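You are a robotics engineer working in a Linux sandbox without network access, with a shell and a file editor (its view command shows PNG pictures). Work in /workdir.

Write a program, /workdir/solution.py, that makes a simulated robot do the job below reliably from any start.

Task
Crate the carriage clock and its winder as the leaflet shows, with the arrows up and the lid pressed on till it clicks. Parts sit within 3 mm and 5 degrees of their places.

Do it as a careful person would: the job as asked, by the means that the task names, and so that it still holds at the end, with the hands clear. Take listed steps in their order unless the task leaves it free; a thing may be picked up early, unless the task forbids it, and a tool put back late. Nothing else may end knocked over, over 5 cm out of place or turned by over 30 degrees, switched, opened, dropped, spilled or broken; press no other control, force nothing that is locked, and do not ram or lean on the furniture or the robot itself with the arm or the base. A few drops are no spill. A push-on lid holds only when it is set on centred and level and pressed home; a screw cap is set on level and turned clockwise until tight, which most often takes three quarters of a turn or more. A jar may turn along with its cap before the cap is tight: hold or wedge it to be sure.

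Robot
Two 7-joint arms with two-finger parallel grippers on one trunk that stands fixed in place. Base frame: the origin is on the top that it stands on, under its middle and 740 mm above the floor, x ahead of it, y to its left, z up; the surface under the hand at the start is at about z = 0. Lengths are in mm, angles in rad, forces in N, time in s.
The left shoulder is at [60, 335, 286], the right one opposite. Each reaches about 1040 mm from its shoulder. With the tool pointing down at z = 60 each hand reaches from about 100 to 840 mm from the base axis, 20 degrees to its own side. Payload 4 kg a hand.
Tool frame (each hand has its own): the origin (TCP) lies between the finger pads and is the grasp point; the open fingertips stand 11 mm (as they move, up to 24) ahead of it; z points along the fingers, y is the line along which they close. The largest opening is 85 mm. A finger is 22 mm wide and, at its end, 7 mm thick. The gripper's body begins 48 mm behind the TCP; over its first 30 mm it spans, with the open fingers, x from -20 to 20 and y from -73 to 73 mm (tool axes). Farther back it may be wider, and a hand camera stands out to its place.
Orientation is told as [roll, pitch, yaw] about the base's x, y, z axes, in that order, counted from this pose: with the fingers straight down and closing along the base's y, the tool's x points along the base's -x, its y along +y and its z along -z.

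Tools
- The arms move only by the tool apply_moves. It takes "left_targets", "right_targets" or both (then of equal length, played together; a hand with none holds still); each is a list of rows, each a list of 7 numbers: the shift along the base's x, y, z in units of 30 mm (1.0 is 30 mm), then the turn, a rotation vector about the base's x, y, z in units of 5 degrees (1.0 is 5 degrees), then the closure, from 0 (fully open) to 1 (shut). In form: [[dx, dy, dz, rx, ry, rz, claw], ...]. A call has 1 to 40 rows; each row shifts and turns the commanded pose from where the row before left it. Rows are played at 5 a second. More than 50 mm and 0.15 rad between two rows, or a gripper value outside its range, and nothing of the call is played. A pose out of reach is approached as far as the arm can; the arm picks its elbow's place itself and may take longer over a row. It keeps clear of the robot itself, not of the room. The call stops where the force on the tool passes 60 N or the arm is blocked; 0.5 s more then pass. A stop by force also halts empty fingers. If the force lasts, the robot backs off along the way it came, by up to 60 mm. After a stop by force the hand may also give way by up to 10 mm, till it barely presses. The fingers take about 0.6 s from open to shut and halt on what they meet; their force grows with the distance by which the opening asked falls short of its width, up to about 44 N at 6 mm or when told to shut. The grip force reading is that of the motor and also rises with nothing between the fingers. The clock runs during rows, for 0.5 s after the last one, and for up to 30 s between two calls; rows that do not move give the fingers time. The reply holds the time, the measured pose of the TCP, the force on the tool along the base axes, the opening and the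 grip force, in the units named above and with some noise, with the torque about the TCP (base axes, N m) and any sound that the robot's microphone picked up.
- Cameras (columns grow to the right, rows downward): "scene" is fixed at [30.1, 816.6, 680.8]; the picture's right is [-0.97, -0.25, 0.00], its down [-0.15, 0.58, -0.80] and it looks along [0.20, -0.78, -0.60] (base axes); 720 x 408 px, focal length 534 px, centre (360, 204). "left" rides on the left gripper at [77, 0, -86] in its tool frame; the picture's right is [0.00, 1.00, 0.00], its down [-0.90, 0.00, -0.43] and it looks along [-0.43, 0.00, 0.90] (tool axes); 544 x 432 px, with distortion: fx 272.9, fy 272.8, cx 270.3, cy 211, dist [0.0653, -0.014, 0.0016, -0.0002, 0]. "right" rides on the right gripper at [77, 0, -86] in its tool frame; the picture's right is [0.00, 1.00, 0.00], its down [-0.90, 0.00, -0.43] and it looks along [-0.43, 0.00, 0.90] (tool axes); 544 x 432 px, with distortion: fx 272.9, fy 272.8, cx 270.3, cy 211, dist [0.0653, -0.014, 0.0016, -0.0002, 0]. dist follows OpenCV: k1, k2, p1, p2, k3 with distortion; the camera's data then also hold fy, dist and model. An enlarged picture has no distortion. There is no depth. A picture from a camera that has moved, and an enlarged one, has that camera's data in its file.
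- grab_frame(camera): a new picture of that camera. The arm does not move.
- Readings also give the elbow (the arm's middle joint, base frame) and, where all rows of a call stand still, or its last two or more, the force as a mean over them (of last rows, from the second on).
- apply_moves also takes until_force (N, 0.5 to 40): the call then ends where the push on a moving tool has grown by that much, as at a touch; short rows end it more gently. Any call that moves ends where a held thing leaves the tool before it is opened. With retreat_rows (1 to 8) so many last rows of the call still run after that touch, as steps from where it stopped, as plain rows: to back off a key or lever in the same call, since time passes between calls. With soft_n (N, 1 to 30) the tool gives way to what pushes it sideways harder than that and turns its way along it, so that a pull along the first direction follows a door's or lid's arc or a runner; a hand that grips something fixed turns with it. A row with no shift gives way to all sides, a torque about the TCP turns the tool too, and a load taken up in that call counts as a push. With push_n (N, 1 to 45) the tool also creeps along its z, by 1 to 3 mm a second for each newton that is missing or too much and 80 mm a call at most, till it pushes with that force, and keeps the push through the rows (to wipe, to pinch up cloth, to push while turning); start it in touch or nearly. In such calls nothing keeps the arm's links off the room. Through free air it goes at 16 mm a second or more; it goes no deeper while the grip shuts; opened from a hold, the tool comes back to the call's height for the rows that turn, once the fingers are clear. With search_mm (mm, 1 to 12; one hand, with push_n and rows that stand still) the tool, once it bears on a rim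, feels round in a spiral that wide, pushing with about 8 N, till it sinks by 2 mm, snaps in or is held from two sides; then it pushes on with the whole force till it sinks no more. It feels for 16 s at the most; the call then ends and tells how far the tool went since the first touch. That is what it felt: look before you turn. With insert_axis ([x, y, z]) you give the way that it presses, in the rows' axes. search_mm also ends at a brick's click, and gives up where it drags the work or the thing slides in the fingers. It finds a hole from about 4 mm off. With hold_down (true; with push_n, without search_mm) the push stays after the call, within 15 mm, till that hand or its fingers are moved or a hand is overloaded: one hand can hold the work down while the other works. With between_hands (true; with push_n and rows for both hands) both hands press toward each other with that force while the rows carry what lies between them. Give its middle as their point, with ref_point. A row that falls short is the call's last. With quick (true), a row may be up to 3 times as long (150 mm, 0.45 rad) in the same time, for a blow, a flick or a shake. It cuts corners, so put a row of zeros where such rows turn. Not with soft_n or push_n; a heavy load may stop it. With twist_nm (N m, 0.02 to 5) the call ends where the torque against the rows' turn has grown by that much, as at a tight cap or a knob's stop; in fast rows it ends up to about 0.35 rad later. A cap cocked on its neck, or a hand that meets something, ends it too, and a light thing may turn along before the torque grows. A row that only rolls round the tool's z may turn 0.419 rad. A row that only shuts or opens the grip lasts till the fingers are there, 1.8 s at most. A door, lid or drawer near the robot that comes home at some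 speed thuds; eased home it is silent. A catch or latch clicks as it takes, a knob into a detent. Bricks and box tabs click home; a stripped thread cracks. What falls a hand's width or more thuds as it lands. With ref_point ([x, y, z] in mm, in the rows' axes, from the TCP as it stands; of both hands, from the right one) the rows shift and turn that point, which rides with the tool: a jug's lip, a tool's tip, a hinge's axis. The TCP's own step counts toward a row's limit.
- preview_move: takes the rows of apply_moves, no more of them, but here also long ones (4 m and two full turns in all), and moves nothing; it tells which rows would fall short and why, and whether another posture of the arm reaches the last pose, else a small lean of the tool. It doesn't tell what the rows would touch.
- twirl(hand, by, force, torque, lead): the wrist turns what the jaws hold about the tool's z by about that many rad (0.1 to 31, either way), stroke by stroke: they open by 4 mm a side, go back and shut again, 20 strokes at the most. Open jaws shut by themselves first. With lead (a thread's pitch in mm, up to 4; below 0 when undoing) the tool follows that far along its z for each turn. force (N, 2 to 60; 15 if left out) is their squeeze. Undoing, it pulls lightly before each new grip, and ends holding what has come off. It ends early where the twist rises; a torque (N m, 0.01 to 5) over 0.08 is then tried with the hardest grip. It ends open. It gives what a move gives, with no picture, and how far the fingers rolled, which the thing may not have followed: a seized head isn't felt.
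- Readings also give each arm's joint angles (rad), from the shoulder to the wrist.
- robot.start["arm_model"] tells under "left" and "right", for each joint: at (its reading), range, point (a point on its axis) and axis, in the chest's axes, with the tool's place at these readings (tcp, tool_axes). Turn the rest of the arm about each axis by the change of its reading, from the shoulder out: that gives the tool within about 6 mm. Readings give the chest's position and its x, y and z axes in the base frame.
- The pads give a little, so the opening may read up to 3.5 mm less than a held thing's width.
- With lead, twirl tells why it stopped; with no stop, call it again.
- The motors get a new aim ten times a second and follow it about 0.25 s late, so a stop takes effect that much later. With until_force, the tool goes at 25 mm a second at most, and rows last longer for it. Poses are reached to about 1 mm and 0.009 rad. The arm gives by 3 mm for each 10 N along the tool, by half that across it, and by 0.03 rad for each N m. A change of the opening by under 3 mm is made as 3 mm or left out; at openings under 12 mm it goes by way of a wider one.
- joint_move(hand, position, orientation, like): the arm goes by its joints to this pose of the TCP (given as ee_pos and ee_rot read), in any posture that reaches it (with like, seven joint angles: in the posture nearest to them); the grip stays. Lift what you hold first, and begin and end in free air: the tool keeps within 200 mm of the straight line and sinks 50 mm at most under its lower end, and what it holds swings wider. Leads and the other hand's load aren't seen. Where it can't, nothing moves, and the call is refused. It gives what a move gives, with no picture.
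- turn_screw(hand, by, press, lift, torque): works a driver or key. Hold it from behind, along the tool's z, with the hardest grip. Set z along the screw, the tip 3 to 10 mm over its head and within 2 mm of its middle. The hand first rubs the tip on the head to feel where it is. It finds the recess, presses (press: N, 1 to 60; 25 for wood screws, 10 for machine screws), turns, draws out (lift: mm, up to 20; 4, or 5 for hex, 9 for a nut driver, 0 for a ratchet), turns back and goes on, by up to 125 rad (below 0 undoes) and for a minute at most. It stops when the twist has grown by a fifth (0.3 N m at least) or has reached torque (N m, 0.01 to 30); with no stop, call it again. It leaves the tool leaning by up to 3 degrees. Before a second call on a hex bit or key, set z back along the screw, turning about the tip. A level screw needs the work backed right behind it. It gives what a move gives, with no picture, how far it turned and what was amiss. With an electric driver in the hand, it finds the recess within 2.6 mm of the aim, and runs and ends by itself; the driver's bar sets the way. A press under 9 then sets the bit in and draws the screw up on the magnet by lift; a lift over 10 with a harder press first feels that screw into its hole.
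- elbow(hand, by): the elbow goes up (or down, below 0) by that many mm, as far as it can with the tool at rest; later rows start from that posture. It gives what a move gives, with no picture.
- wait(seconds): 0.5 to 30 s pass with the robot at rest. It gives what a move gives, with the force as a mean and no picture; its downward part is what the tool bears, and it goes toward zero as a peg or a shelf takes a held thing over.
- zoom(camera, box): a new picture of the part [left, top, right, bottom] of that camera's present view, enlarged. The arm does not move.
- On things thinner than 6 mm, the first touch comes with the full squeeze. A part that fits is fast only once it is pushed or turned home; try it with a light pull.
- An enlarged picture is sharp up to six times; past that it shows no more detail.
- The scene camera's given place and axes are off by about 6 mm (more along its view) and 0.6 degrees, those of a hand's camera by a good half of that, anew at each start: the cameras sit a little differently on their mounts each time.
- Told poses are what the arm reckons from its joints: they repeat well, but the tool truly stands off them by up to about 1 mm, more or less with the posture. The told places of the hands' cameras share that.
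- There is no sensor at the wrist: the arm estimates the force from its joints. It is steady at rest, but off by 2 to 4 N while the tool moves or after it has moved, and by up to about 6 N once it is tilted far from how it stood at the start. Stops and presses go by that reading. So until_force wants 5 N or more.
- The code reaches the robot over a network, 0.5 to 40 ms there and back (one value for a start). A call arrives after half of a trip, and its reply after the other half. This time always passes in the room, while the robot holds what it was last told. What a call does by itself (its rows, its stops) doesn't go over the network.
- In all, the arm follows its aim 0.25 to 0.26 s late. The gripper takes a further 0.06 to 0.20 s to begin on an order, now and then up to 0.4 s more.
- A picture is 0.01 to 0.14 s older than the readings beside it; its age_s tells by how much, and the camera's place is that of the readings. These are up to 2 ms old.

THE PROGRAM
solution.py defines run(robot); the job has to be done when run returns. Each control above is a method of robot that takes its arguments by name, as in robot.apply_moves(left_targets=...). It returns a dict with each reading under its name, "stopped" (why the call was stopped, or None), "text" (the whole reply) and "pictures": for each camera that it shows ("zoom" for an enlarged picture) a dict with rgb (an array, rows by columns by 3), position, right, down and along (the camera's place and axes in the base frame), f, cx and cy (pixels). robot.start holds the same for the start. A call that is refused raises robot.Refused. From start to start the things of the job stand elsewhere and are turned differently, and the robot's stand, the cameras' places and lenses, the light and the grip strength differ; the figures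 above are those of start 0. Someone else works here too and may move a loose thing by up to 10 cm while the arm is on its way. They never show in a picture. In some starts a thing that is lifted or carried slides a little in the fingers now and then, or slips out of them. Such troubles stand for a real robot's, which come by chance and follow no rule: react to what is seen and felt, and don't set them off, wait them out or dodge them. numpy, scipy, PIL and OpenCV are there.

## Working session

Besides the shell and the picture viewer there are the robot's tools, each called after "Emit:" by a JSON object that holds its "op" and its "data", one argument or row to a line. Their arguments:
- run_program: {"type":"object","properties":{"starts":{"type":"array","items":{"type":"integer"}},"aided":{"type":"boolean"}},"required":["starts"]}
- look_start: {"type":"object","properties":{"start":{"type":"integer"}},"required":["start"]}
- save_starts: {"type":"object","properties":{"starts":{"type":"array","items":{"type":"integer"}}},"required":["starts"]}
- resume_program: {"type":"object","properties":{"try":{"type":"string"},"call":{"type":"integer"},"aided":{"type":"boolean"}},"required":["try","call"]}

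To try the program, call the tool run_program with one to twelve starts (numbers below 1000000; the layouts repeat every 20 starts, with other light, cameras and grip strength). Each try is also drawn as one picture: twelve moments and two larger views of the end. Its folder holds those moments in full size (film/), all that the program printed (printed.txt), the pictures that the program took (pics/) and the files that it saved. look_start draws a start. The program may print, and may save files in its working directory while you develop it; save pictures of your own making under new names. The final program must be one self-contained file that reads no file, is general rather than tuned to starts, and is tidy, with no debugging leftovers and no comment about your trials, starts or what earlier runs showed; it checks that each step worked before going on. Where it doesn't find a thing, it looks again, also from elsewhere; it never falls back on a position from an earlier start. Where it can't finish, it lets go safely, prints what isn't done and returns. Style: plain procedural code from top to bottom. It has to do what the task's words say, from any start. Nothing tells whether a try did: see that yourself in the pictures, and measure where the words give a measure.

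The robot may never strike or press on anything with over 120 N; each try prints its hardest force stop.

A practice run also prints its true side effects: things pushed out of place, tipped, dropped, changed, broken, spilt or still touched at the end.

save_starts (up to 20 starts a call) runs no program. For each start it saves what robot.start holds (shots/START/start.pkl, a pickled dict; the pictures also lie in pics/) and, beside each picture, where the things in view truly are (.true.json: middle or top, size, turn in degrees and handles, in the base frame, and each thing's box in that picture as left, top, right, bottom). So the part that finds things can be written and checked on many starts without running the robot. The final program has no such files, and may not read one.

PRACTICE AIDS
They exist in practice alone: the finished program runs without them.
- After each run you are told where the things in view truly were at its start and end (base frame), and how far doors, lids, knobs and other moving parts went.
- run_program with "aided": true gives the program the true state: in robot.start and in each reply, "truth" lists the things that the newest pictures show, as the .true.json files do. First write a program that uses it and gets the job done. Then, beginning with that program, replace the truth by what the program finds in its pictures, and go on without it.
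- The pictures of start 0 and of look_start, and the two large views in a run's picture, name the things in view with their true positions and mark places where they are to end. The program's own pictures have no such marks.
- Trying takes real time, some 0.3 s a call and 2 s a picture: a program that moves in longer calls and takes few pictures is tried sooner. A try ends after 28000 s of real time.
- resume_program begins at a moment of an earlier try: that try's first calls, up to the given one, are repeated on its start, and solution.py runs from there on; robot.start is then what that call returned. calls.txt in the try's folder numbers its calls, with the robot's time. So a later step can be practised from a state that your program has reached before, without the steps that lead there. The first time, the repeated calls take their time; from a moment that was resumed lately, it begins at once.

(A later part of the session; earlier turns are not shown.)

Emit:
{"op": "run_program", "data": {
  "starts": [242,243,244,245,246,247,248,249,250,251,252,253]
}}

```text
start 242: the program ran to its end; ended at 727 s after 530 calls; force stops 0; side effects: none; picture: runs/058_start242/film.png
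truly, at the start (base frame, mm): foam bed middle [346.0, 306.0, 29.0], turned 126.0 degrees; carriage clock middle [485.0, 382.0, 50.0], turned -100.0 degrees; clock winder middle [250.0, 425.0, 43.0], turned -90.0 degrees; foam cap middle [197.0, 155.0, 26.0], turned 99.0 degrees; corner post middle [435.0, 250.0, 78.0], turned -90.0 degrees; corner post middle [435.0, 315.0, 78.0], turned -90.0 degrees; corner post middle [435.0, 380.0, 78.0], turned -90.0 degrees; corner post middle [435.0, 445.0, 78.0], turned -90.0 degrees; long panel middle [450.0, -130.0, 61.0], turned -90.0 degrees; short panel middle [450.0, -275.0, 61.0], turned -90.0 degrees; long panel middle [395.0, -130.0, 61.0], turned -90.0 degrees; short panel middle [395.0, -275.0, 61.0], turned -90.0 degrees; crate lid middle [239.0, -223.0, 31.0], turned -135.0 degrees; crate leaflet middle [615.0, 80.0, 133.0], turned -90.0 degrees; crate base middle [335.0, 80.0, 37.0], turned -90.0 degrees; crate job board middle [335.0, 80.0, 15.0], turned -90.0 degrees
truly, at the end (base frame, mm): foam bed middle [335.0, 79.0, 69.0], turned -90.0 degrees; carriage clock middle [336.0, 79.0, 100.0], turned -90.0 degrees; corner post middle [378.0, 8.0, 90.0], turned -90.0 degrees; corner post middle [378.0, 152.0, 90.0], turned -90.0 degrees; corner post middle [292.0, 8.0, 90.0], turned -180.0 degrees; corner post middle [292.0, 152.0, 90.0], turned 180.0 degrees; long panel middle [292.0, 80.0, 101.0], turned -90.0 degrees; crate lid middle [335.0, 80.0, 158.0], turned -90.0 degrees; orange t-shirt middle [321.0, -520.0, 32.0], its own corners (two of the hem, then the upper outer ends) [[236.0, -535.0, 2.0], [313.0, -517.0, 1.0], [369.0, -619.0, 1.0], [264.0, -447.0, 1.0]], the middle of its top edge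 [411.0, -548.0, 2.0], 20% lying open; towel middle [322.0, 736.0, 21.0], its own corners [[286.0, 709.0, 3.0], [371.0, 631.0, 3.0], [350.0, 893.0, 5.0], [188.0, 737.0, 4.0]], 30% lying open
The clock is crated and the lid is on.

start 243: the program ran to its end; ended at 773 s after 568 calls; force stops 0; side effects: none; picture: runs/058_start243/film.png
truly, at the start (base frame, mm): foam bed middle [340.0, 240.0, 29.0], turned -90.0 degrees; carriage clock middle [551.0, 387.0, 20.0], turned -100.0 degrees; clock winder middle [250.0, 375.0, 43.0], turned -90.0 degrees; foam cap middle [164.0, 136.0, 22.0], turned -169.0 degrees; corner post middle [435.0, 200.0, 78.0], turned -90.0 degrees; corner post middle [435.0, 265.0, 78.0], turned -90.0 degrees; corner post middle [435.0, 330.0, 78.0], turned -90.0 degrees; corner post middle [435.0, 395.0, 78.0], turned -90.0 degrees; long panel middle [450.0, -180.0, 61.0], turned -90.0 degrees; short panel middle [450.0, -325.0, 61.0], turned -90.0 degrees; long panel middle [395.0, -180.0, 61.0], turned -90.0 degrees; short panel middle [395.0, -325.0, 61.0], turned -90.0 degrees; crate lid middle [278.0, -278.0, 31.0], turned 165.0 degrees; crate leaflet middle [616.0, -52.0, 133.0], turned -90.0 degrees; crate base middle [335.0, 30.0, 37.0], turned -90.0 degrees; crate job board middle [335.0, 30.0, 15.0], turned -90.0 degrees
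truly, at the end (base frame, mm): foam bed middle [336.0, 30.0, 69.0], turned -90.0 degrees; carriage clock middle [336.0, 30.0, 100.0], turned -90.0 degrees; clock winder middle [337.0, -17.0, 89.0], turned -90.0 degrees; foam cap middle [336.0, 31.0, 135.0], turned 90.0 degrees; corner post middle [378.0, -42.0, 90.0], turned -90.0 degrees; corner post middle [378.0, 102.0, 90.0], turned -180.0 degrees; corner post middle [292.0, -42.0, 90.0], turned -89.0 degrees; corner post middle [292.0, 102.0, 90.0], turned 180.0 degrees; long panel middle [291.0, 30.0, 101.0], turned -90.0 degrees; short panel middle [335.0, -41.0, 101.0], turned 0.0 degrees; long panel middle [378.0, 30.0, 101.0], turned -90.0 degrees; short panel middle [334.0, 102.0, 101.0], turned 0.0 degrees; crate lid middle [335.0, 30.0, 158.0], turned -90.0 degrees; orange t-shirt middle [321.0, -571.0, 32.0], its own corners (two of the hem, then the upper outer ends) [[236.0, -585.0, 2.0], [313.0, -567.0, 1.0], [369.0, -669.0, 1.0], [264.0, -497.0, 1.0]], the middle of its top edge [411.0, -599.0, 2.0], 20% lying open; towel middle [322.0, 686.0, 21.0], its own corners [[286.0, 659.0, 3.0], [372.0, 581.0, 3.0], [351.0, 842.0, 5.0], [188.0, 687.0, 4.0]], 30% lying open
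The clock is crated and the lid is on.

start 244: the program ran to its end; ended at 623 s after 466 calls; force stops 0; side effects: none; picture: runs/058_start244/film.png
truly, at the start (base frame, mm): foam bed middle [340.0, 290.0, 29.0], turned -90.0 degrees; carriage clock middle [334.0, 393.0, 50.0], turned 157.0 degrees; clock winder middle [250.0, 425.0, 43.0], turned -90.0 degrees; foam cap middle [208.0, 203.0, 26.0], turned -97.0 degrees; corner post middle [435.0, 250.0, 78.0], turned -90.0 degrees; corner post middle [435.0, 315.0, 78.0], turned -90.0 degrees; corner post middle [435.0, 380.0, 78.0], turned -90.0 degrees; corner post middle [435.0, 445.0, 78.0], turned -90.0 degrees; long panel middle [450.0, -130.0, 61.0], turned -90.0 degrees; short panel middle [450.0, -275.0, 61.0], turned -90.0 degrees; long panel middle [395.0, -130.0, 61.0], turned -90.0 degrees; short panel middle [395.0, -275.0, 61.0], turned -90.0 degrees; crate lid middle [281.0, -294.0, 31.0], turned -86.0 degrees; crate leaflet middle [608.0, 88.0, 133.0], turned -89.0 degrees; crate base middle [335.0, 80.0, 37.0], turned -90.0 degrees; crate job board middle [335.0, 80.0, 15.0], turned -90.0 degrees
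truly, at the end (base frame, mm): foam bed middle [336.0, 80.0, 69.0], turned -90.0 degrees; carriage clock middle [336.0, 80.0, 100.0], turned -89.0 degrees; corner post middle [378.0, 8.0, 90.0], turned -90.0 degrees; corner post middle [378.0, 152.0, 90.0], turned -90.0 degrees; corner post middle [292.0, 8.0, 90.0], turned -180.0 degrees; corner post middle [292.0, 152.0, 90.0], turned 180.0 degrees; long panel middle [292.0, 81.0, 101.0], turned -90.0 degrees; crate lid middle [335.0, 80.0, 158.0], turned -90.0 degrees; orange t-shirt middle [321.0, -521.0, 32.0], its own corners (two of the hem, then the upper outer ends) [[236.0, -535.0, 2.0], [313.0, -517.0, 1.0], [369.0, -619.0, 1.0], [264.0, -447.0, 1.0]], the middle of its top edge [411.0, -549.0, 2.0], 20% lying open; towel middle [322.0, 736.0, 21.0], its own corners [[286.0, 709.0, 3.0], [372.0, 631.0, 3.0], [351.0, 892.0, 5.0], [188.0, 737.0, 4.0]], 30% lying open
The clock is crated and the lid is on.

start 245: the program ran to its end; ended at 848 s after 574 calls; force stops 0; side effects: none; picture: runs/058_start245/film.png
truly, at the start (base frame, mm): foam bed middle [273.0, 256.0, 29.0], turned 50.0 degrees; carriage clock middle [329.0, 538.0, 20.0], turned -13.0 degrees; clock winder middle [200.0, 375.0, 43.0], turned -90.0 degrees; foam cap middle [95.0, 165.0, 20.0], turned 128.0 degrees; corner post middle [385.0, 200.0, 78.0], turned -90.0 degrees; corner post middle [385.0, 265.0, 78.0], turned -90.0 degrees; corner post middle [385.0, 330.0, 78.0], turned -90.0 degrees; corner post middle [385.0, 395.0, 78.0], turned -90.0 degrees; long panel middle [400.0, -180.0, 61.0], turned -90.0 degrees; short panel middle [400.0, -325.0, 61.0], turned -90.0 degrees; long panel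 middle [345.0, -180.0, 61.0], turned -90.0 degrees; short panel middle [345.0, -325.0, 61.0], turned -90.0 degrees; crate lid middle [214.0, -331.0, 31.0], turned -64.0 degrees; crate base middle [285.0, 30.0, 37.0], turned -90.0 degrees; crate job board middle [285.0, 30.0, 15.0], turned -90.0 degrees; crate leaflet middle [556.0, 33.0, 133.0], turned -91.0 degrees
truly, at the end (base frame, mm): foam bed middle [285.0, 30.0, 69.0], turned -89.0 degrees; carriage clock middle [286.0, 31.0, 100.0], turned -89.0 degrees; corner post middle [328.0, -42.0, 90.0], turned -90.0 degrees; corner post middle [328.0, 102.0, 90.0], turned -90.0 degrees; corner post middle [242.0, -42.0, 90.0], turned -90.0 degrees; corner post middle [242.0, 102.0, 90.0], turned 180.0 degrees; long panel middle [241.0, 29.0, 101.0], turned -90.0 degrees; crate lid middle [285.0, 30.0, 158.0], turned -90.0 degrees; orange t-shirt middle [271.0, -570.0, 32.0], its own corners (two of the hem, then the upper outer ends) [[186.0, -585.0, 2.0], [263.0, -567.0, 1.0], [319.0, -669.0, 1.0], [214.0, -497.0, 1.0]], the middle of its top edge [361.0, -598.0, 2.0], 20% lying open; towel middle [272.0, 686.0, 21.0], its own corners [[236.0, 659.0, 3.0], [322.0, 582.0, 3.0], [300.0, 843.0, 5.0], [138.0, 687.0, 4.0]], 30% lying open
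The clock is crated and the lid is on.

start 246: the program ran to its end; ended at 370 s after 220 calls; force stops 0; side effects: none; picture: runs/058_start246/film.png
truly, at the start (base frame, mm): foam bed middle [305.0, 332.0, 29.0], turned -88.0 degrees; carriage clock middle [255.0, 629.0, 20.0], turned -155.0 degrees; clock winder middle [200.0, 475.0, 43.0], turned -90.0 degrees; foam cap middle [109.0, 111.0, 20.0], turned 85.0 degrees; corner post middle [385.0, 300.0, 78.0], turned -90.0 degrees; corner post middle [385.0, 365.0, 78.0], turned -90.0 degrees; corner post middle [385.0, 430.0, 78.0], turned -90.0 degrees; corner post middle [385.0, 495.0, 78.0], turned -90.0 degrees; long panel middle [400.0, -80.0, 61.0], turned -90.0 degrees; short panel middle [400.0, -225.0, 61.0], turned -90.0 degrees; long panel middle [345.0, -80.0, 61.0], turned -90.0 degrees; short panel middle [345.0, -225.0, 61.0], turned -90.0 degrees; crate lid middle [141.0, -185.0, 31.0], turned -165.0 degrees; crate base middle [285.0, 130.0, 37.0], turned -90.0 degrees; crate leaflet middle [556.0, 143.0, 133.0], turned -91.0 degrees; crate job board middle [285.0, 130.0, 15.0], turned -90.0 degrees
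truly, at the end (base frame, mm): foam bed middle [285.0, 130.0, 69.0], turned -89.0 degrees; carriage clock middle [265.0, -51.0, 34.0], turned -20.0 degrees; clock winder middle [286.0, 83.0, 89.0], turned -89.0 degrees; foam cap middle [109.0, 111.0, 20.0], turned 85.0 degrees; corner post middle [385.0, 300.0, 78.0], turned -90.0 degrees; corner post middle [385.0, 365.0, 78.0], turned -90.0 degrees; corner post middle [385.0, 430.0, 78.0], turned -90.0 degrees; corner post middle [385.0, 495.0, 78.0], turned -90.0 degrees; long panel middle [400.0, -80.0, 61.0], turned -90.0 degrees; short panel middle [400.0, -225.0, 61.0], turned -90.0 degrees; long panel middle [345.0, -80.0, 61.0], turned -90.0 degrees; short panel middle [345.0, -225.0, 61.0], turned -90.0 degrees; crate lid middle [141.0, -185.0, 31.0], turned -165.0 degrees; orange t-shirt middle [271.0, -471.0, 32.0], its own corners (two of the hem, then the upper outer ends) [[186.0, -485.0, 2.0], [263.0, -467.0, 1.0], [319.0, -569.0, 1.0], [214.0, -397.0, 1.0]], the middle of its top edge [361.0, -499.0, 2.0], 20% lying open; towel middle [273.0, 786.0, 21.0], its own corners [[236.0, 759.0, 3.0], [322.0, 681.0, 3.0], [301.0, 942.0, 5.0], [138.0, 787.0, 4.0]], 30% lying open
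Not done, not in place: clock, foam cap, post 1, post 2, post 3, post 4, far panel, near panel, left panel, right panel, lid

start 247: the program ran to its end; ended at 651 s after 485 calls; force stops 0; side effects: none; picture: runs/058_start247/film.png
truly, at the start (base frame, mm): foam bed middle [369.0, 201.0, 29.0], turned -77.0 degrees; carriage clock middle [311.0, 323.0, 50.0], turned -17.0 degrees; clock winder middle [250.0, 325.0, 43.0], turned -90.0 degrees; foam cap middle [172.0, 28.0, 23.0], turned -90.0 degrees; corner post middle [435.0, 150.0, 78.0], turned -90.0 degrees; corner post middle [435.0, 215.0, 78.0], turned -90.0 degrees; corner post middle [435.0, 280.0, 78.0], turned -90.0 degrees; corner post middle [435.0, 345.0, 78.0], turned -90.0 degrees; long panel middle [450.0, -230.0, 61.0], turned -90.0 degrees; short panel middle [450.0, -375.0, 61.0], turned -90.0 degrees; long panel middle [395.0, -230.0, 61.0], turned -90.0 degrees; short panel middle [395.0, -375.0, 61.0], turned -90.0 degrees; crate lid middle [239.0, -342.0, 31.0], turned 115.0 degrees; crate leaflet middle [611.0, -15.0, 133.0], turned -90.0 degrees; crate base middle [335.0, -20.0, 37.0], turned -90.0 degrees; crate job board middle [335.0, -20.0, 15.0], turned -90.0 degrees
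truly, at the end (base frame, mm): foam bed middle [335.0, -20.0, 69.0], turned -90.0 degrees; carriage clock middle [335.0, -21.0, 100.0], turned -90.0 degrees; corner post middle [378.0, -92.0, 90.0], turned -90.0 degrees; corner post middle [378.0, 52.0, 90.0], turned -90.0 degrees; corner post middle [292.0, -92.0, 90.0], turned -180.0 degrees; corner post middle [292.0, 52.0, 90.0], turned -180.0 degrees; long panel middle [292.0, -20.0, 101.0], turned -90.0 degrees; long panel middle [378.0, -20.0, 101.0], turned -90.0 degrees; crate lid middle [335.0, -20.0, 158.0], turned 90.0 degrees; orange t-shirt middle [321.0, -621.0, 32.0], its own corners (two of the hem, then the upper outer ends) [[236.0, -635.0, 2.0], [313.0, -617.0, 1.0], [369.0, -719.0, 1.0], [264.0, -547.0, 1.0]], the middle of its top edge [411.0, -649.0, 2.0], 20% lying open; towel middle [322.0, 636.0, 21.0], its own corners [[286.0, 609.0, 3.0], [372.0, 531.0, 3.0], [351.0, 792.0, 5.0], [188.0, 637.0, 4.0]], 30% lying open
The clock is crated and the lid is on.

start 248: the program ran to its end; ended at 670 s after 478 calls; force stops 0; side effects: none; picture: runs/058_start248/film.png
truly, at the start (base frame, mm): foam bed middle [329.0, 259.0, 29.0], turned 93.0 degrees; carriage clock middle [307.0, 450.0, 50.0], turned 103.0 degrees; clock winder middle [250.0, 425.0, 43.0], turned -90.0 degrees; foam cap middle [169.0, 233.0, 23.0], turned -146.0 degrees; corner post middle [435.0, 250.0, 78.0], turned -90.0 degrees; corner post middle [435.0, 315.0, 78.0], turned -90.0 degrees; corner post middle [435.0, 380.0, 78.0], turned -90.0 degrees; corner post middle [435.0, 445.0, 78.0], turned -90.0 degrees; long panel middle [450.0, -130.0, 61.0], turned -90.0 degrees; short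 panel middle [450.0, -275.0, 61.0], turned -90.0 degrees; long panel middle [395.0, -130.0, 61.0], turned -90.0 degrees; short panel middle [395.0, -275.0, 61.0], turned -90.0 degrees; crate lid middle [219.0, -193.0, 31.0], turned -174.0 degrees; crate leaflet middle [614.0, 3.0, 133.0], turned -90.0 degrees; crate base middle [335.0, 80.0, 37.0], turned -90.0 degrees; crate job board middle [335.0, 80.0, 15.0], turned -90.0 degrees
truly, at the end (base frame, mm): foam bed middle [336.0, 80.0, 69.0], turned -89.0 degrees; carriage clock middle [336.0, 80.0, 100.0], turned -89.0 degrees; corner post middle [378.0, 8.0, 90.0], turned -90.0 degrees; corner post middle [378.0, 152.0, 90.0], turned -90.0 degrees; corner post middle [292.0, 8.0, 90.0], turned -180.0 degrees; corner post middle [292.0, 152.0, 90.0], turned -180.0 degrees; long panel middle [292.0, 79.0, 101.0], turned -90.0 degrees; crate lid middle [335.0, 80.0, 158.0], turned -90.0 degrees; orange t-shirt middle [321.0, -521.0, 32.0], its own corners (two of the hem, then the upper outer ends) [[236.0, -535.0, 2.0], [313.0, -517.0, 1.0], [369.0, -619.0, 1.0], [264.0, -447.0, 1.0]], the middle of its top edge [411.0, -549.0, 2.0], 20% lying open; towel middle [322.0, 736.0, 21.0], its own corners [[286.0, 709.0, 3.0], [372.0, 631.0, 3.0], [351.0, 892.0, 5.0], [188.0, 737.0, 4.0]], 30% lying open
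The clock is crated and the lid is on.

start 249: the program ran to its end; ended at 621 s after 461 calls; force stops 0; side effects: none; picture: runs/058_start249/film.png
truly, at the start (base frame, mm): foam bed middle [269.0, 308.0, 29.0], turned -4.0 degrees; carriage clock middle [311.0, 415.0, 50.0], turned 90.0 degrees; clock winder middle [200.0, 475.0, 43.0], turned -90.0 degrees; foam cap middle [132.0, 84.0, 26.0], turned -104.0 degrees; corner post middle [385.0, 300.0, 78.0], turned -90.0 degrees; corner post middle [385.0, 365.0, 78.0], turned -90.0 degrees; corner post middle [385.0, 430.0, 78.0], turned -90.0 degrees; corner post middle [385.0, 495.0, 78.0], turned -90.0 degrees; long panel middle [400.0, -80.0, 61.0], turned -90.0 degrees; short panel middle [400.0, -225.0, 61.0], turned -90.0 degrees; long panel middle [345.0, -80.0, 61.0], turned -90.0 degrees; short panel middle [345.0, -225.0, 61.0], turned -90.0 degrees; crate lid middle [135.0, -178.0, 31.0], turned 20.0 degrees; crate base middle [285.0, 130.0, 37.0], turned -90.0 degrees; crate leaflet middle [562.0, 140.0, 133.0], turned -91.0 degrees; crate job board middle [285.0, 130.0, 15.0], turned -90.0 degrees
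truly, at the end (base frame, mm): foam bed middle [286.0, 130.0, 69.0], turned -90.0 degrees; carriage clock middle [286.0, 130.0, 100.0], turned -89.0 degrees; clock winder middle [286.0, 83.0, 89.0], turned -90.0 degrees; foam cap middle [286.0, 131.0, 135.0], turned -90.0 degrees; corner post middle [328.0, 58.0, 90.0], turned -90.0 degrees; corner post middle [328.0, 202.0, 90.0], turned -90.0 degrees; corner post middle [242.0, 58.0, 90.0], turned -180.0 degrees; corner post middle [242.0, 202.0, 90.0], turned -90.0 degrees; long panel middle [242.0, 130.0, 101.0], turned -90.0 degrees; long panel middle [328.0, 131.0, 101.0], turned -90.0 degrees; crate lid middle [285.0, 130.0, 158.0], turned 90.0 degrees; orange t-shirt middle [271.0, -470.0, 32.0], its own corners (two of the hem, then the upper outer ends) [[186.0, -485.0, 2.0], [263.0, -467.0, 1.0], [319.0, -569.0, 1.0], [214.0, -397.0, 1.0]], the middle of its top edge [361.0, -498.0, 2.0], 20% lying open; towel middle [272.0, 786.0, 21.0], its own corners [[236.0, 759.0, 3.0], [321.0, 681.0, 3.0], [300.0, 943.0, 5.0], [138.0, 787.0, 4.0]], 30% lying open
The clock is crated and the lid is on.

start 250: the program ran to its end; ended at 667 s after 496 calls; force stops 0; side effects: none; picture: runs/058_start250/film.png
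truly, at the start (base frame, mm): foam bed middle [360.0, 407.0, 29.0], turned 110.0 degrees; carriage clock middle [386.0, 520.0, 50.0], turned 104.0 degrees; clock winder middle [250.0, 525.0, 43.0], turned -90.0 degrees; foam cap middle [192.0, 369.0, 26.0], turned -102.0 degrees; corner post middle [435.0, 350.0, 78.0], turned -90.0 degrees; corner post middle [435.0, 415.0, 78.0], turned -90.0 degrees; corner post middle [435.0, 480.0, 78.0], turned -90.0 degrees; corner post middle [435.0, 545.0, 78.0], turned -90.0 degrees; long panel middle [450.0, -30.0, 61.0], turned -90.0 degrees; short panel middle [450.0, -175.0, 61.0], turned -90.0 degrees; long panel middle [395.0, -30.0, 61.0], turned -90.0 degrees; short panel middle [395.0, -175.0, 61.0], turned -90.0 degrees; crate lid middle [215.0, -144.0, 31.0], turned 48.0 degrees; crate base middle [335.0, 180.0, 37.0], turned -90.0 degrees; crate job board middle [335.0, 180.0, 15.0], turned -90.0 degrees; crate leaflet middle [615.0, 180.0, 133.0], turned -90.0 degrees
truly, at the end (base frame, mm): foam bed middle [335.0, 180.0, 69.0], turned -90.0 degrees; carriage clock middle [336.0, 180.0, 100.0], turned -89.0 degrees; corner post middle [378.0, 108.0, 90.0], turned -90.0 degrees; corner post middle [378.0, 252.0, 90.0], turned -90.0 degrees; corner post middle [292.0, 108.0, 90.0], turned 180.0 degrees; corner post middle [292.0, 252.0, 90.0], turned 180.0 degrees; long panel middle [293.0, 179.0, 101.0], turned -90.0 degrees; short panel middle [336.0, 107.0, 101.0], turned 0.0 degrees; crate lid middle [335.0, 180.0, 158.0], turned 90.0 degrees; orange t-shirt middle [321.0, -421.0, 32.0], its own corners (two of the hem, then the upper outer ends) [[236.0, -435.0, 2.0], [313.0, -417.0, 1.0], [369.0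, -519.0, 1.0], [264.0, -347.0, 1.0]], the middle of its top edge [411.0, -449.0, 2.0], 20% lying open; towel middle [322.0, 836.0, 21.0], its own corners [[286.0, 809.0, 3.0], [372.0, 731.0, 3.0], [351.0, 992.0, 5.0], [188.0, 837.0, 4.0]], 30% lying open
The clock is crated and the lid is on.

start 251: the program ran to its end; ended at 706 s after 504 calls; force stops 0; side effects: none; picture: runs/058_start251/film.png
truly, at the start (base frame, mm): foam bed middle [474.0, 111.0, 29.0], turned -93.0 degrees; carriage clock middle [372.0, 599.0, 44.0], turned -110.0 degrees; clock winder middle [250.0, 475.0, 43.0], turned -90.0 degrees; foam cap middle [172.0, 246.0, 24.0], turned 14.0 degrees; corner post middle [435.0, 300.0, 78.0], turned -90.0 degrees; corner post middle [435.0, 365.0, 78.0], turned -90.0 degrees; corner post middle [435.0, 430.0, 78.0], turned -90.0 degrees; corner post middle [435.0, 495.0, 78.0], turned -90.0 degrees; long panel middle [450.0, -80.0, 61.0], turned -90.0 degrees; short panel middle [450.0, -225.0, 61.0], turned -90.0 degrees; long panel middle [395.0, -80.0, 61.0], turned -90.0 degrees; short panel middle [395.0, -225.0, 61.0], turned -90.0 degrees; crate lid middle [245.0, -223.0, 31.0], turned 141.0 degrees; crate leaflet middle [615.0, 130.0, 133.0], turned -90.0 degrees; crate base middle [335.0, 130.0, 37.0], turned -90.0 degrees; crate job board middle [335.0, 130.0, 15.0], turned -90.0 degrees
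truly, at the end (base frame, mm): foam bed middle [336.0, 129.0, 69.0], turned -90.0 degrees; carriage clock middle [337.0, 129.0, 100.0], turned -89.0 degrees; corner post middle [378.0, 58.0, 90.0], turned -90.0 degrees; corner post middle [378.0, 202.0, 90.0], turned -90.0 degrees; corner post middle [292.0, 58.0, 90.0], turned -180.0 degrees; corner post middle [292.0, 202.0, 90.0], turned -180.0 degrees; long panel middle [293.0, 129.0, 101.0], turned -90.0 degrees; short panel middle [335.0, 57.0, 101.0], turned 0.0 degrees; crate lid middle [335.0, 130.0, 158.0], turned 90.0 degrees; orange t-shirt middle [321.0, -470.0, 32.0], its own corners (two of the hem, then the upper outer ends) [[236.0, -485.0, 2.0], [313.0, -467.0, 1.0], [369.0, -569.0, 1.0], [264.0, -397.0, 1.0]], the middle of its top edge [411.0, -498.0, 2.0], 20% lying open; towel middle [322.0, 786.0, 21.0], its own corners [[286.0, 759.0, 3.0], [371.0, 681.0, 3.0], [350.0, 943.0, 5.0], [188.0, 787.0, 4.0]], 30% lying open
The clock is crated and the lid is on.

start 252: the program ran to its end; ended at 709 s after 516 calls; force stops 0; side effects: none; picture: runs/058_start252/film.png
truly, at the start (base frame, mm): foam bed middle [329.0, 155.0, 29.0], turned 150.0 degrees; carriage clock middle [389.0, 397.0, 50.0], turned 5.0 degrees; clock winder middle [250.0, 325.0, 43.0], turned -90.0 degrees; foam cap middle [184.0, 188.0, 26.0], turned 16.0 degrees; corner post middle [435.0, 150.0, 78.0], turned -90.0 degrees; corner post middle [435.0, 215.0, 78.0], turned -90.0 degrees; corner post middle [435.0, 280.0, 78.0], turned -90.0 degrees; corner post middle [435.0, 345.0, 78.0], turned -90.0 degrees; long panel middle [450.0, -230.0, 61.0], turned -90.0 degrees; short panel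 middle [450.0, -375.0, 61.0], turned -90.0 degrees; long panel middle [395.0, -230.0, 61.0], turned -90.0 degrees; short panel middle [395.0, -375.0, 61.0], turned -90.0 degrees; crate lid middle [268.0, -306.0, 31.0], turned -168.0 degrees; crate base middle [335.0, -20.0, 37.0], turned -90.0 degrees; crate leaflet middle [615.0, -20.0, 133.0], turned -90.0 degrees; crate job board middle [335.0, -20.0, 15.0], turned -90.0 degrees
truly, at the end (base frame, mm): foam bed middle [336.0, -20.0, 69.0], turned -90.0 degrees; carriage clock middle [336.0, -20.0, 100.0], turned -90.0 degrees; corner post middle [378.0, -92.0, 90.0], turned -90.0 degrees; corner post middle [378.0, 52.0, 90.0], turned -90.0 degrees; corner post middle [292.0, -92.0, 90.0], turned -90.0 degrees; corner post middle [292.0, 52.0, 90.0], turned 180.0 degrees; long panel middle [293.0, -21.0, 101.0], turned -90.0 degrees; short panel middle [336.0, -92.0, 101.0], turned 0.0 degrees; crate lid middle [335.0, -20.0, 158.0], turned -90.0 degrees; orange t-shirt middle [321.0, -620.0, 32.0], its own corners (two of the hem, then the upper outer ends) [[236.0, -635.0, 2.0], [313.0, -617.0, 1.0], [369.0, -719.0, 1.0], [264.0, -547.0, 1.0]], the middle of its top edge [411.0, -648.0, 2.0], 20% lying open; towel middle [322.0, 636.0, 21.0], its own corners [[286.0, 609.0, 3.0], [371.0, 531.0, 3.0], [350.0, 793.0, 5.0], [188.0, 637.0, 4.0]], 30% lying open
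The clock is crated and the lid is on.

start 253: the program ran to its end; ended at 694 s after 485 calls; force stops 0; side effects: none; picture: runs/058_start253/film.png
truly, at the start (base frame, mm): foam bed middle [459.0, 39.0, 29.0], turned 89.0 degrees; carriage clock middle [388.0, 240.0, 50.0], turned 90.0 degrees; clock winder middle [250.0, 325.0, 43.0], turned -90.0 degrees; foam cap middle [160.0, -2.0, 20.0], turned 91.0 degrees; corner post middle [435.0, 150.0, 78.0], turned -90.0 degrees; corner post middle [435.0, 215.0, 78.0], turned -90.0 degrees; corner post middle [435.0, 280.0, 78.0], turned -90.0 degrees; corner post middle [435.0, 345.0, 78.0], turned -90.0 degrees; long panel middle [450.0, -230.0, 61.0], turned -90.0 degrees; short panel middle [450.0, -375.0, 61.0], turned -90.0 degrees; long panel middle [395.0, -230.0, 61.0], turned -90.0 degrees; short panel middle [395.0, -375.0, 61.0], turned -90.0 degrees; crate lid middle [257.0, -328.0, 31.0], turned -42.0 degrees; crate leaflet middle [615.0, -20.0, 133.0], turned -90.0 degrees; crate base middle [335.0, -20.0, 37.0], turned -90.0 degrees; crate job board middle [335.0, -20.0, 15.0], turned -90.0 degrees
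truly, at the end (base frame, mm): foam bed middle [335.0, -19.0, 69.0], turned -90.0 degrees; carriage clock middle [335.0, -20.0, 100.0], turned -90.0 degrees; corner post middle [378.0, -92.0, 90.0], turned -90.0 degrees; corner post middle [378.0, 52.0, 90.0], turned -90.0 degrees; corner post middle [292.0, -92.0, 90.0], turned 180.0 degrees; corner post middle [292.0, 52.0, 90.0], turned 180.0 degrees; long panel middle [293.0, -20.0, 101.0], turned -90.0 degrees; long panel middle [378.0, -20.0, 101.0], turned -90.0 degrees; crate lid middle [335.0, -20.0, 158.0], turned -90.0 degrees; orange t-shirt middle [321.0, -620.0, 32.0], its own corners (two of the hem, then the upper outer ends) [[236.0, -635.0, 2.0], [313.0, -617.0, 1.0], [369.0, -719.0, 1.0], [264.0, -547.0, 1.0]], the middle of its top edge [411.0, -648.0, 2.0], 20% lying open; towel middle [322.0, 636.0, 21.0], its own corners [[286.0, 609.0, 3.0], [371.0, 531.0, 3.0], [350.0, 793.0, 5.0], [188.0, 637.0, 4.0]], 30% lying open
The clock is crated and the lid is on.
```

View /workdir/runs/058_start246/film.png

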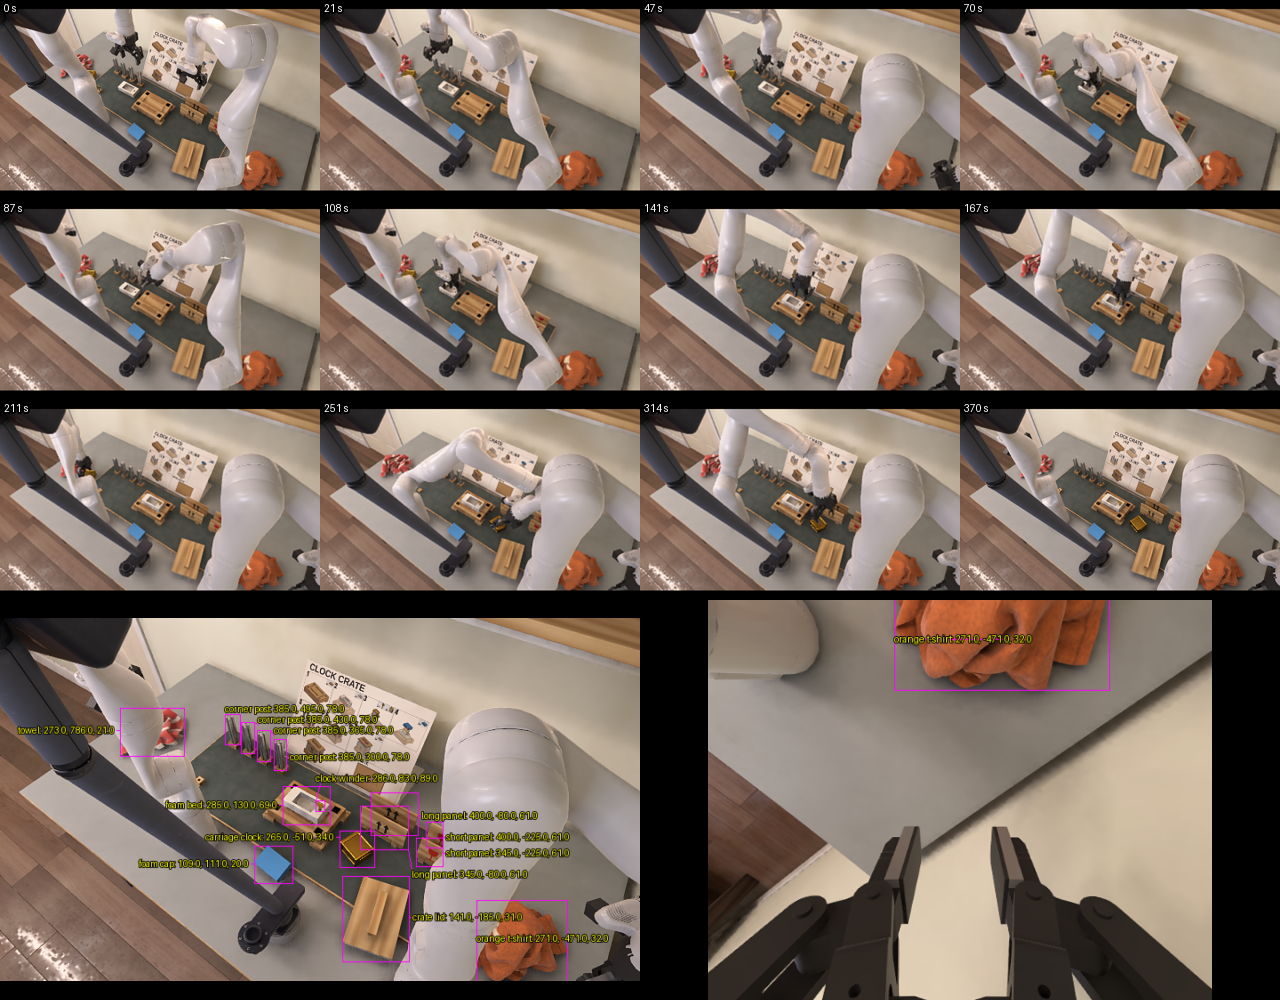

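```bash
cd /workdir; ls runs/058_start246 | head; ls runs/058_start246/pics | wc -l; cut -c1-170 runs/058_start246/calls.txt | sed -n 105,225p; cat dev/strip.py
```

```text
calls.txt
film
film.png
pics
printed.txt
solution.py
130
105 169.5 s apply_moves
106 169.6 s zoom
107 171.6 s joint_move
108 174.4 s joint_move
109 176.0 s joint_move
110 176.0 s zoom
111 181.2 s joint_move
112 181.2 s zoom
113 188.6 s joint_move
114 188.6 s zoom
115 200.2 s apply_moves
116 202.9 s joint_move
117 203.0 s zoom
118 204.2 s apply_moves
119 205.3 s apply_moves
120 206.4 s apply_moves
121 207.6 s apply_moves
122 208.7 s apply_moves
123 208.8 s zoom
124 211.1 s apply_moves
125 212.3 s apply_moves
126 214.0 s apply_moves
127 214.1 s zoom
128 216.8 s joint_move
129 218.9 s joint_move
130 221.0 s joint_move
131 223.0 s joint_move
132 224.2 s joint_move
133 224.2 s zoom
134 224.4 s zoom
135 225.6 s apply_moves
136 227.1 s apply_moves
137 229.4 s apply_moves
138 230.8 s apply_moves
139 232.5 s apply_moves
140 234.7 s joint_move
141 234.8 s zoom
142 240.8 s joint_move
143 240.8 s zoom
144 247.0 s apply_moves
145 250.5 s joint_move
146 251.8 s joint_move
147 254.5 s joint_move
148 254.5 s zoom
149 258.7 s joint_move
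150 258.8 s zoom
151 268.5 s joint_move
152 268.6 s zoom
153 272.8 s joint_move
154 272.8 s zoom
155 282.4 s joint_move
156 282.4 s zoom
157 286.6 s joint_move
158 286.7 s zoom
159 296.1 s joint_move
160 296.1 s zoom
161 300.4 s joint_move
162 300.4 s zoom
163 310.0 s joint_move
164 310.1 s zoom
165 314.3 s joint_move
166 314.4 s zoom
167 321.6 s joint_move
168 324.7 s joint_move
169 324.8 s zoom
170 329.0 s joint_move
171 329.1 s zoom
172 338.8 s joint_move
173 338.8 s zoom
174 343.0 s joint_move
175 343.1 s zoom
176 352.6 s joint_move
177 352.6 s zoom
178 356.9 s joint_move
179 356.9 s zoom
180 366.1 s joint_move
181 369.8 s joint_move
import sys,glob,os,cv2,numpy as np
d,lo,hi=sys.argv[1],int(sys.argv[2]),int(sys.argv[3])
calls=[l.split() for l in open(d+'/calls.txt')]
pics=sorted(glob.glob(d+'/pics/*_zoom.png'),key=lambda p:int(os.path.basename(p).split('_')[0]))
z=[c for c in calls if c[-1]=='zoom']; ims=[]
w=int(sys.argv[5]) if len(sys.argv)>5 else 190
for c,p in zip(z,pics):
    if lo<=int(c[0])<=hi:
        im=cv2.resize(cv2.imread(p),(w,w*4//5),interpolation=cv2.INTER_AREA); cv2.putText(im,c[0],(3,14),0,0.5,(0,255,255),1); ims.append(im)
n=1900//w
while len(ims)%n: ims.append(ims[0]*0)
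cv2.imwrite(sys.argv[4],np.vstack([np.hstack(ims[i:i+n]) for i in range(0,len(ims),n)]))
```

```bash
cd /workdir; python3 dev/strip.py runs/058_start246 106 220 /tmp/m1.png 270; cut -c1-170 runs/058_start246/calls.txt | sed -n 182,222p | tr '\n' ';'
```

```text
(no output)
```

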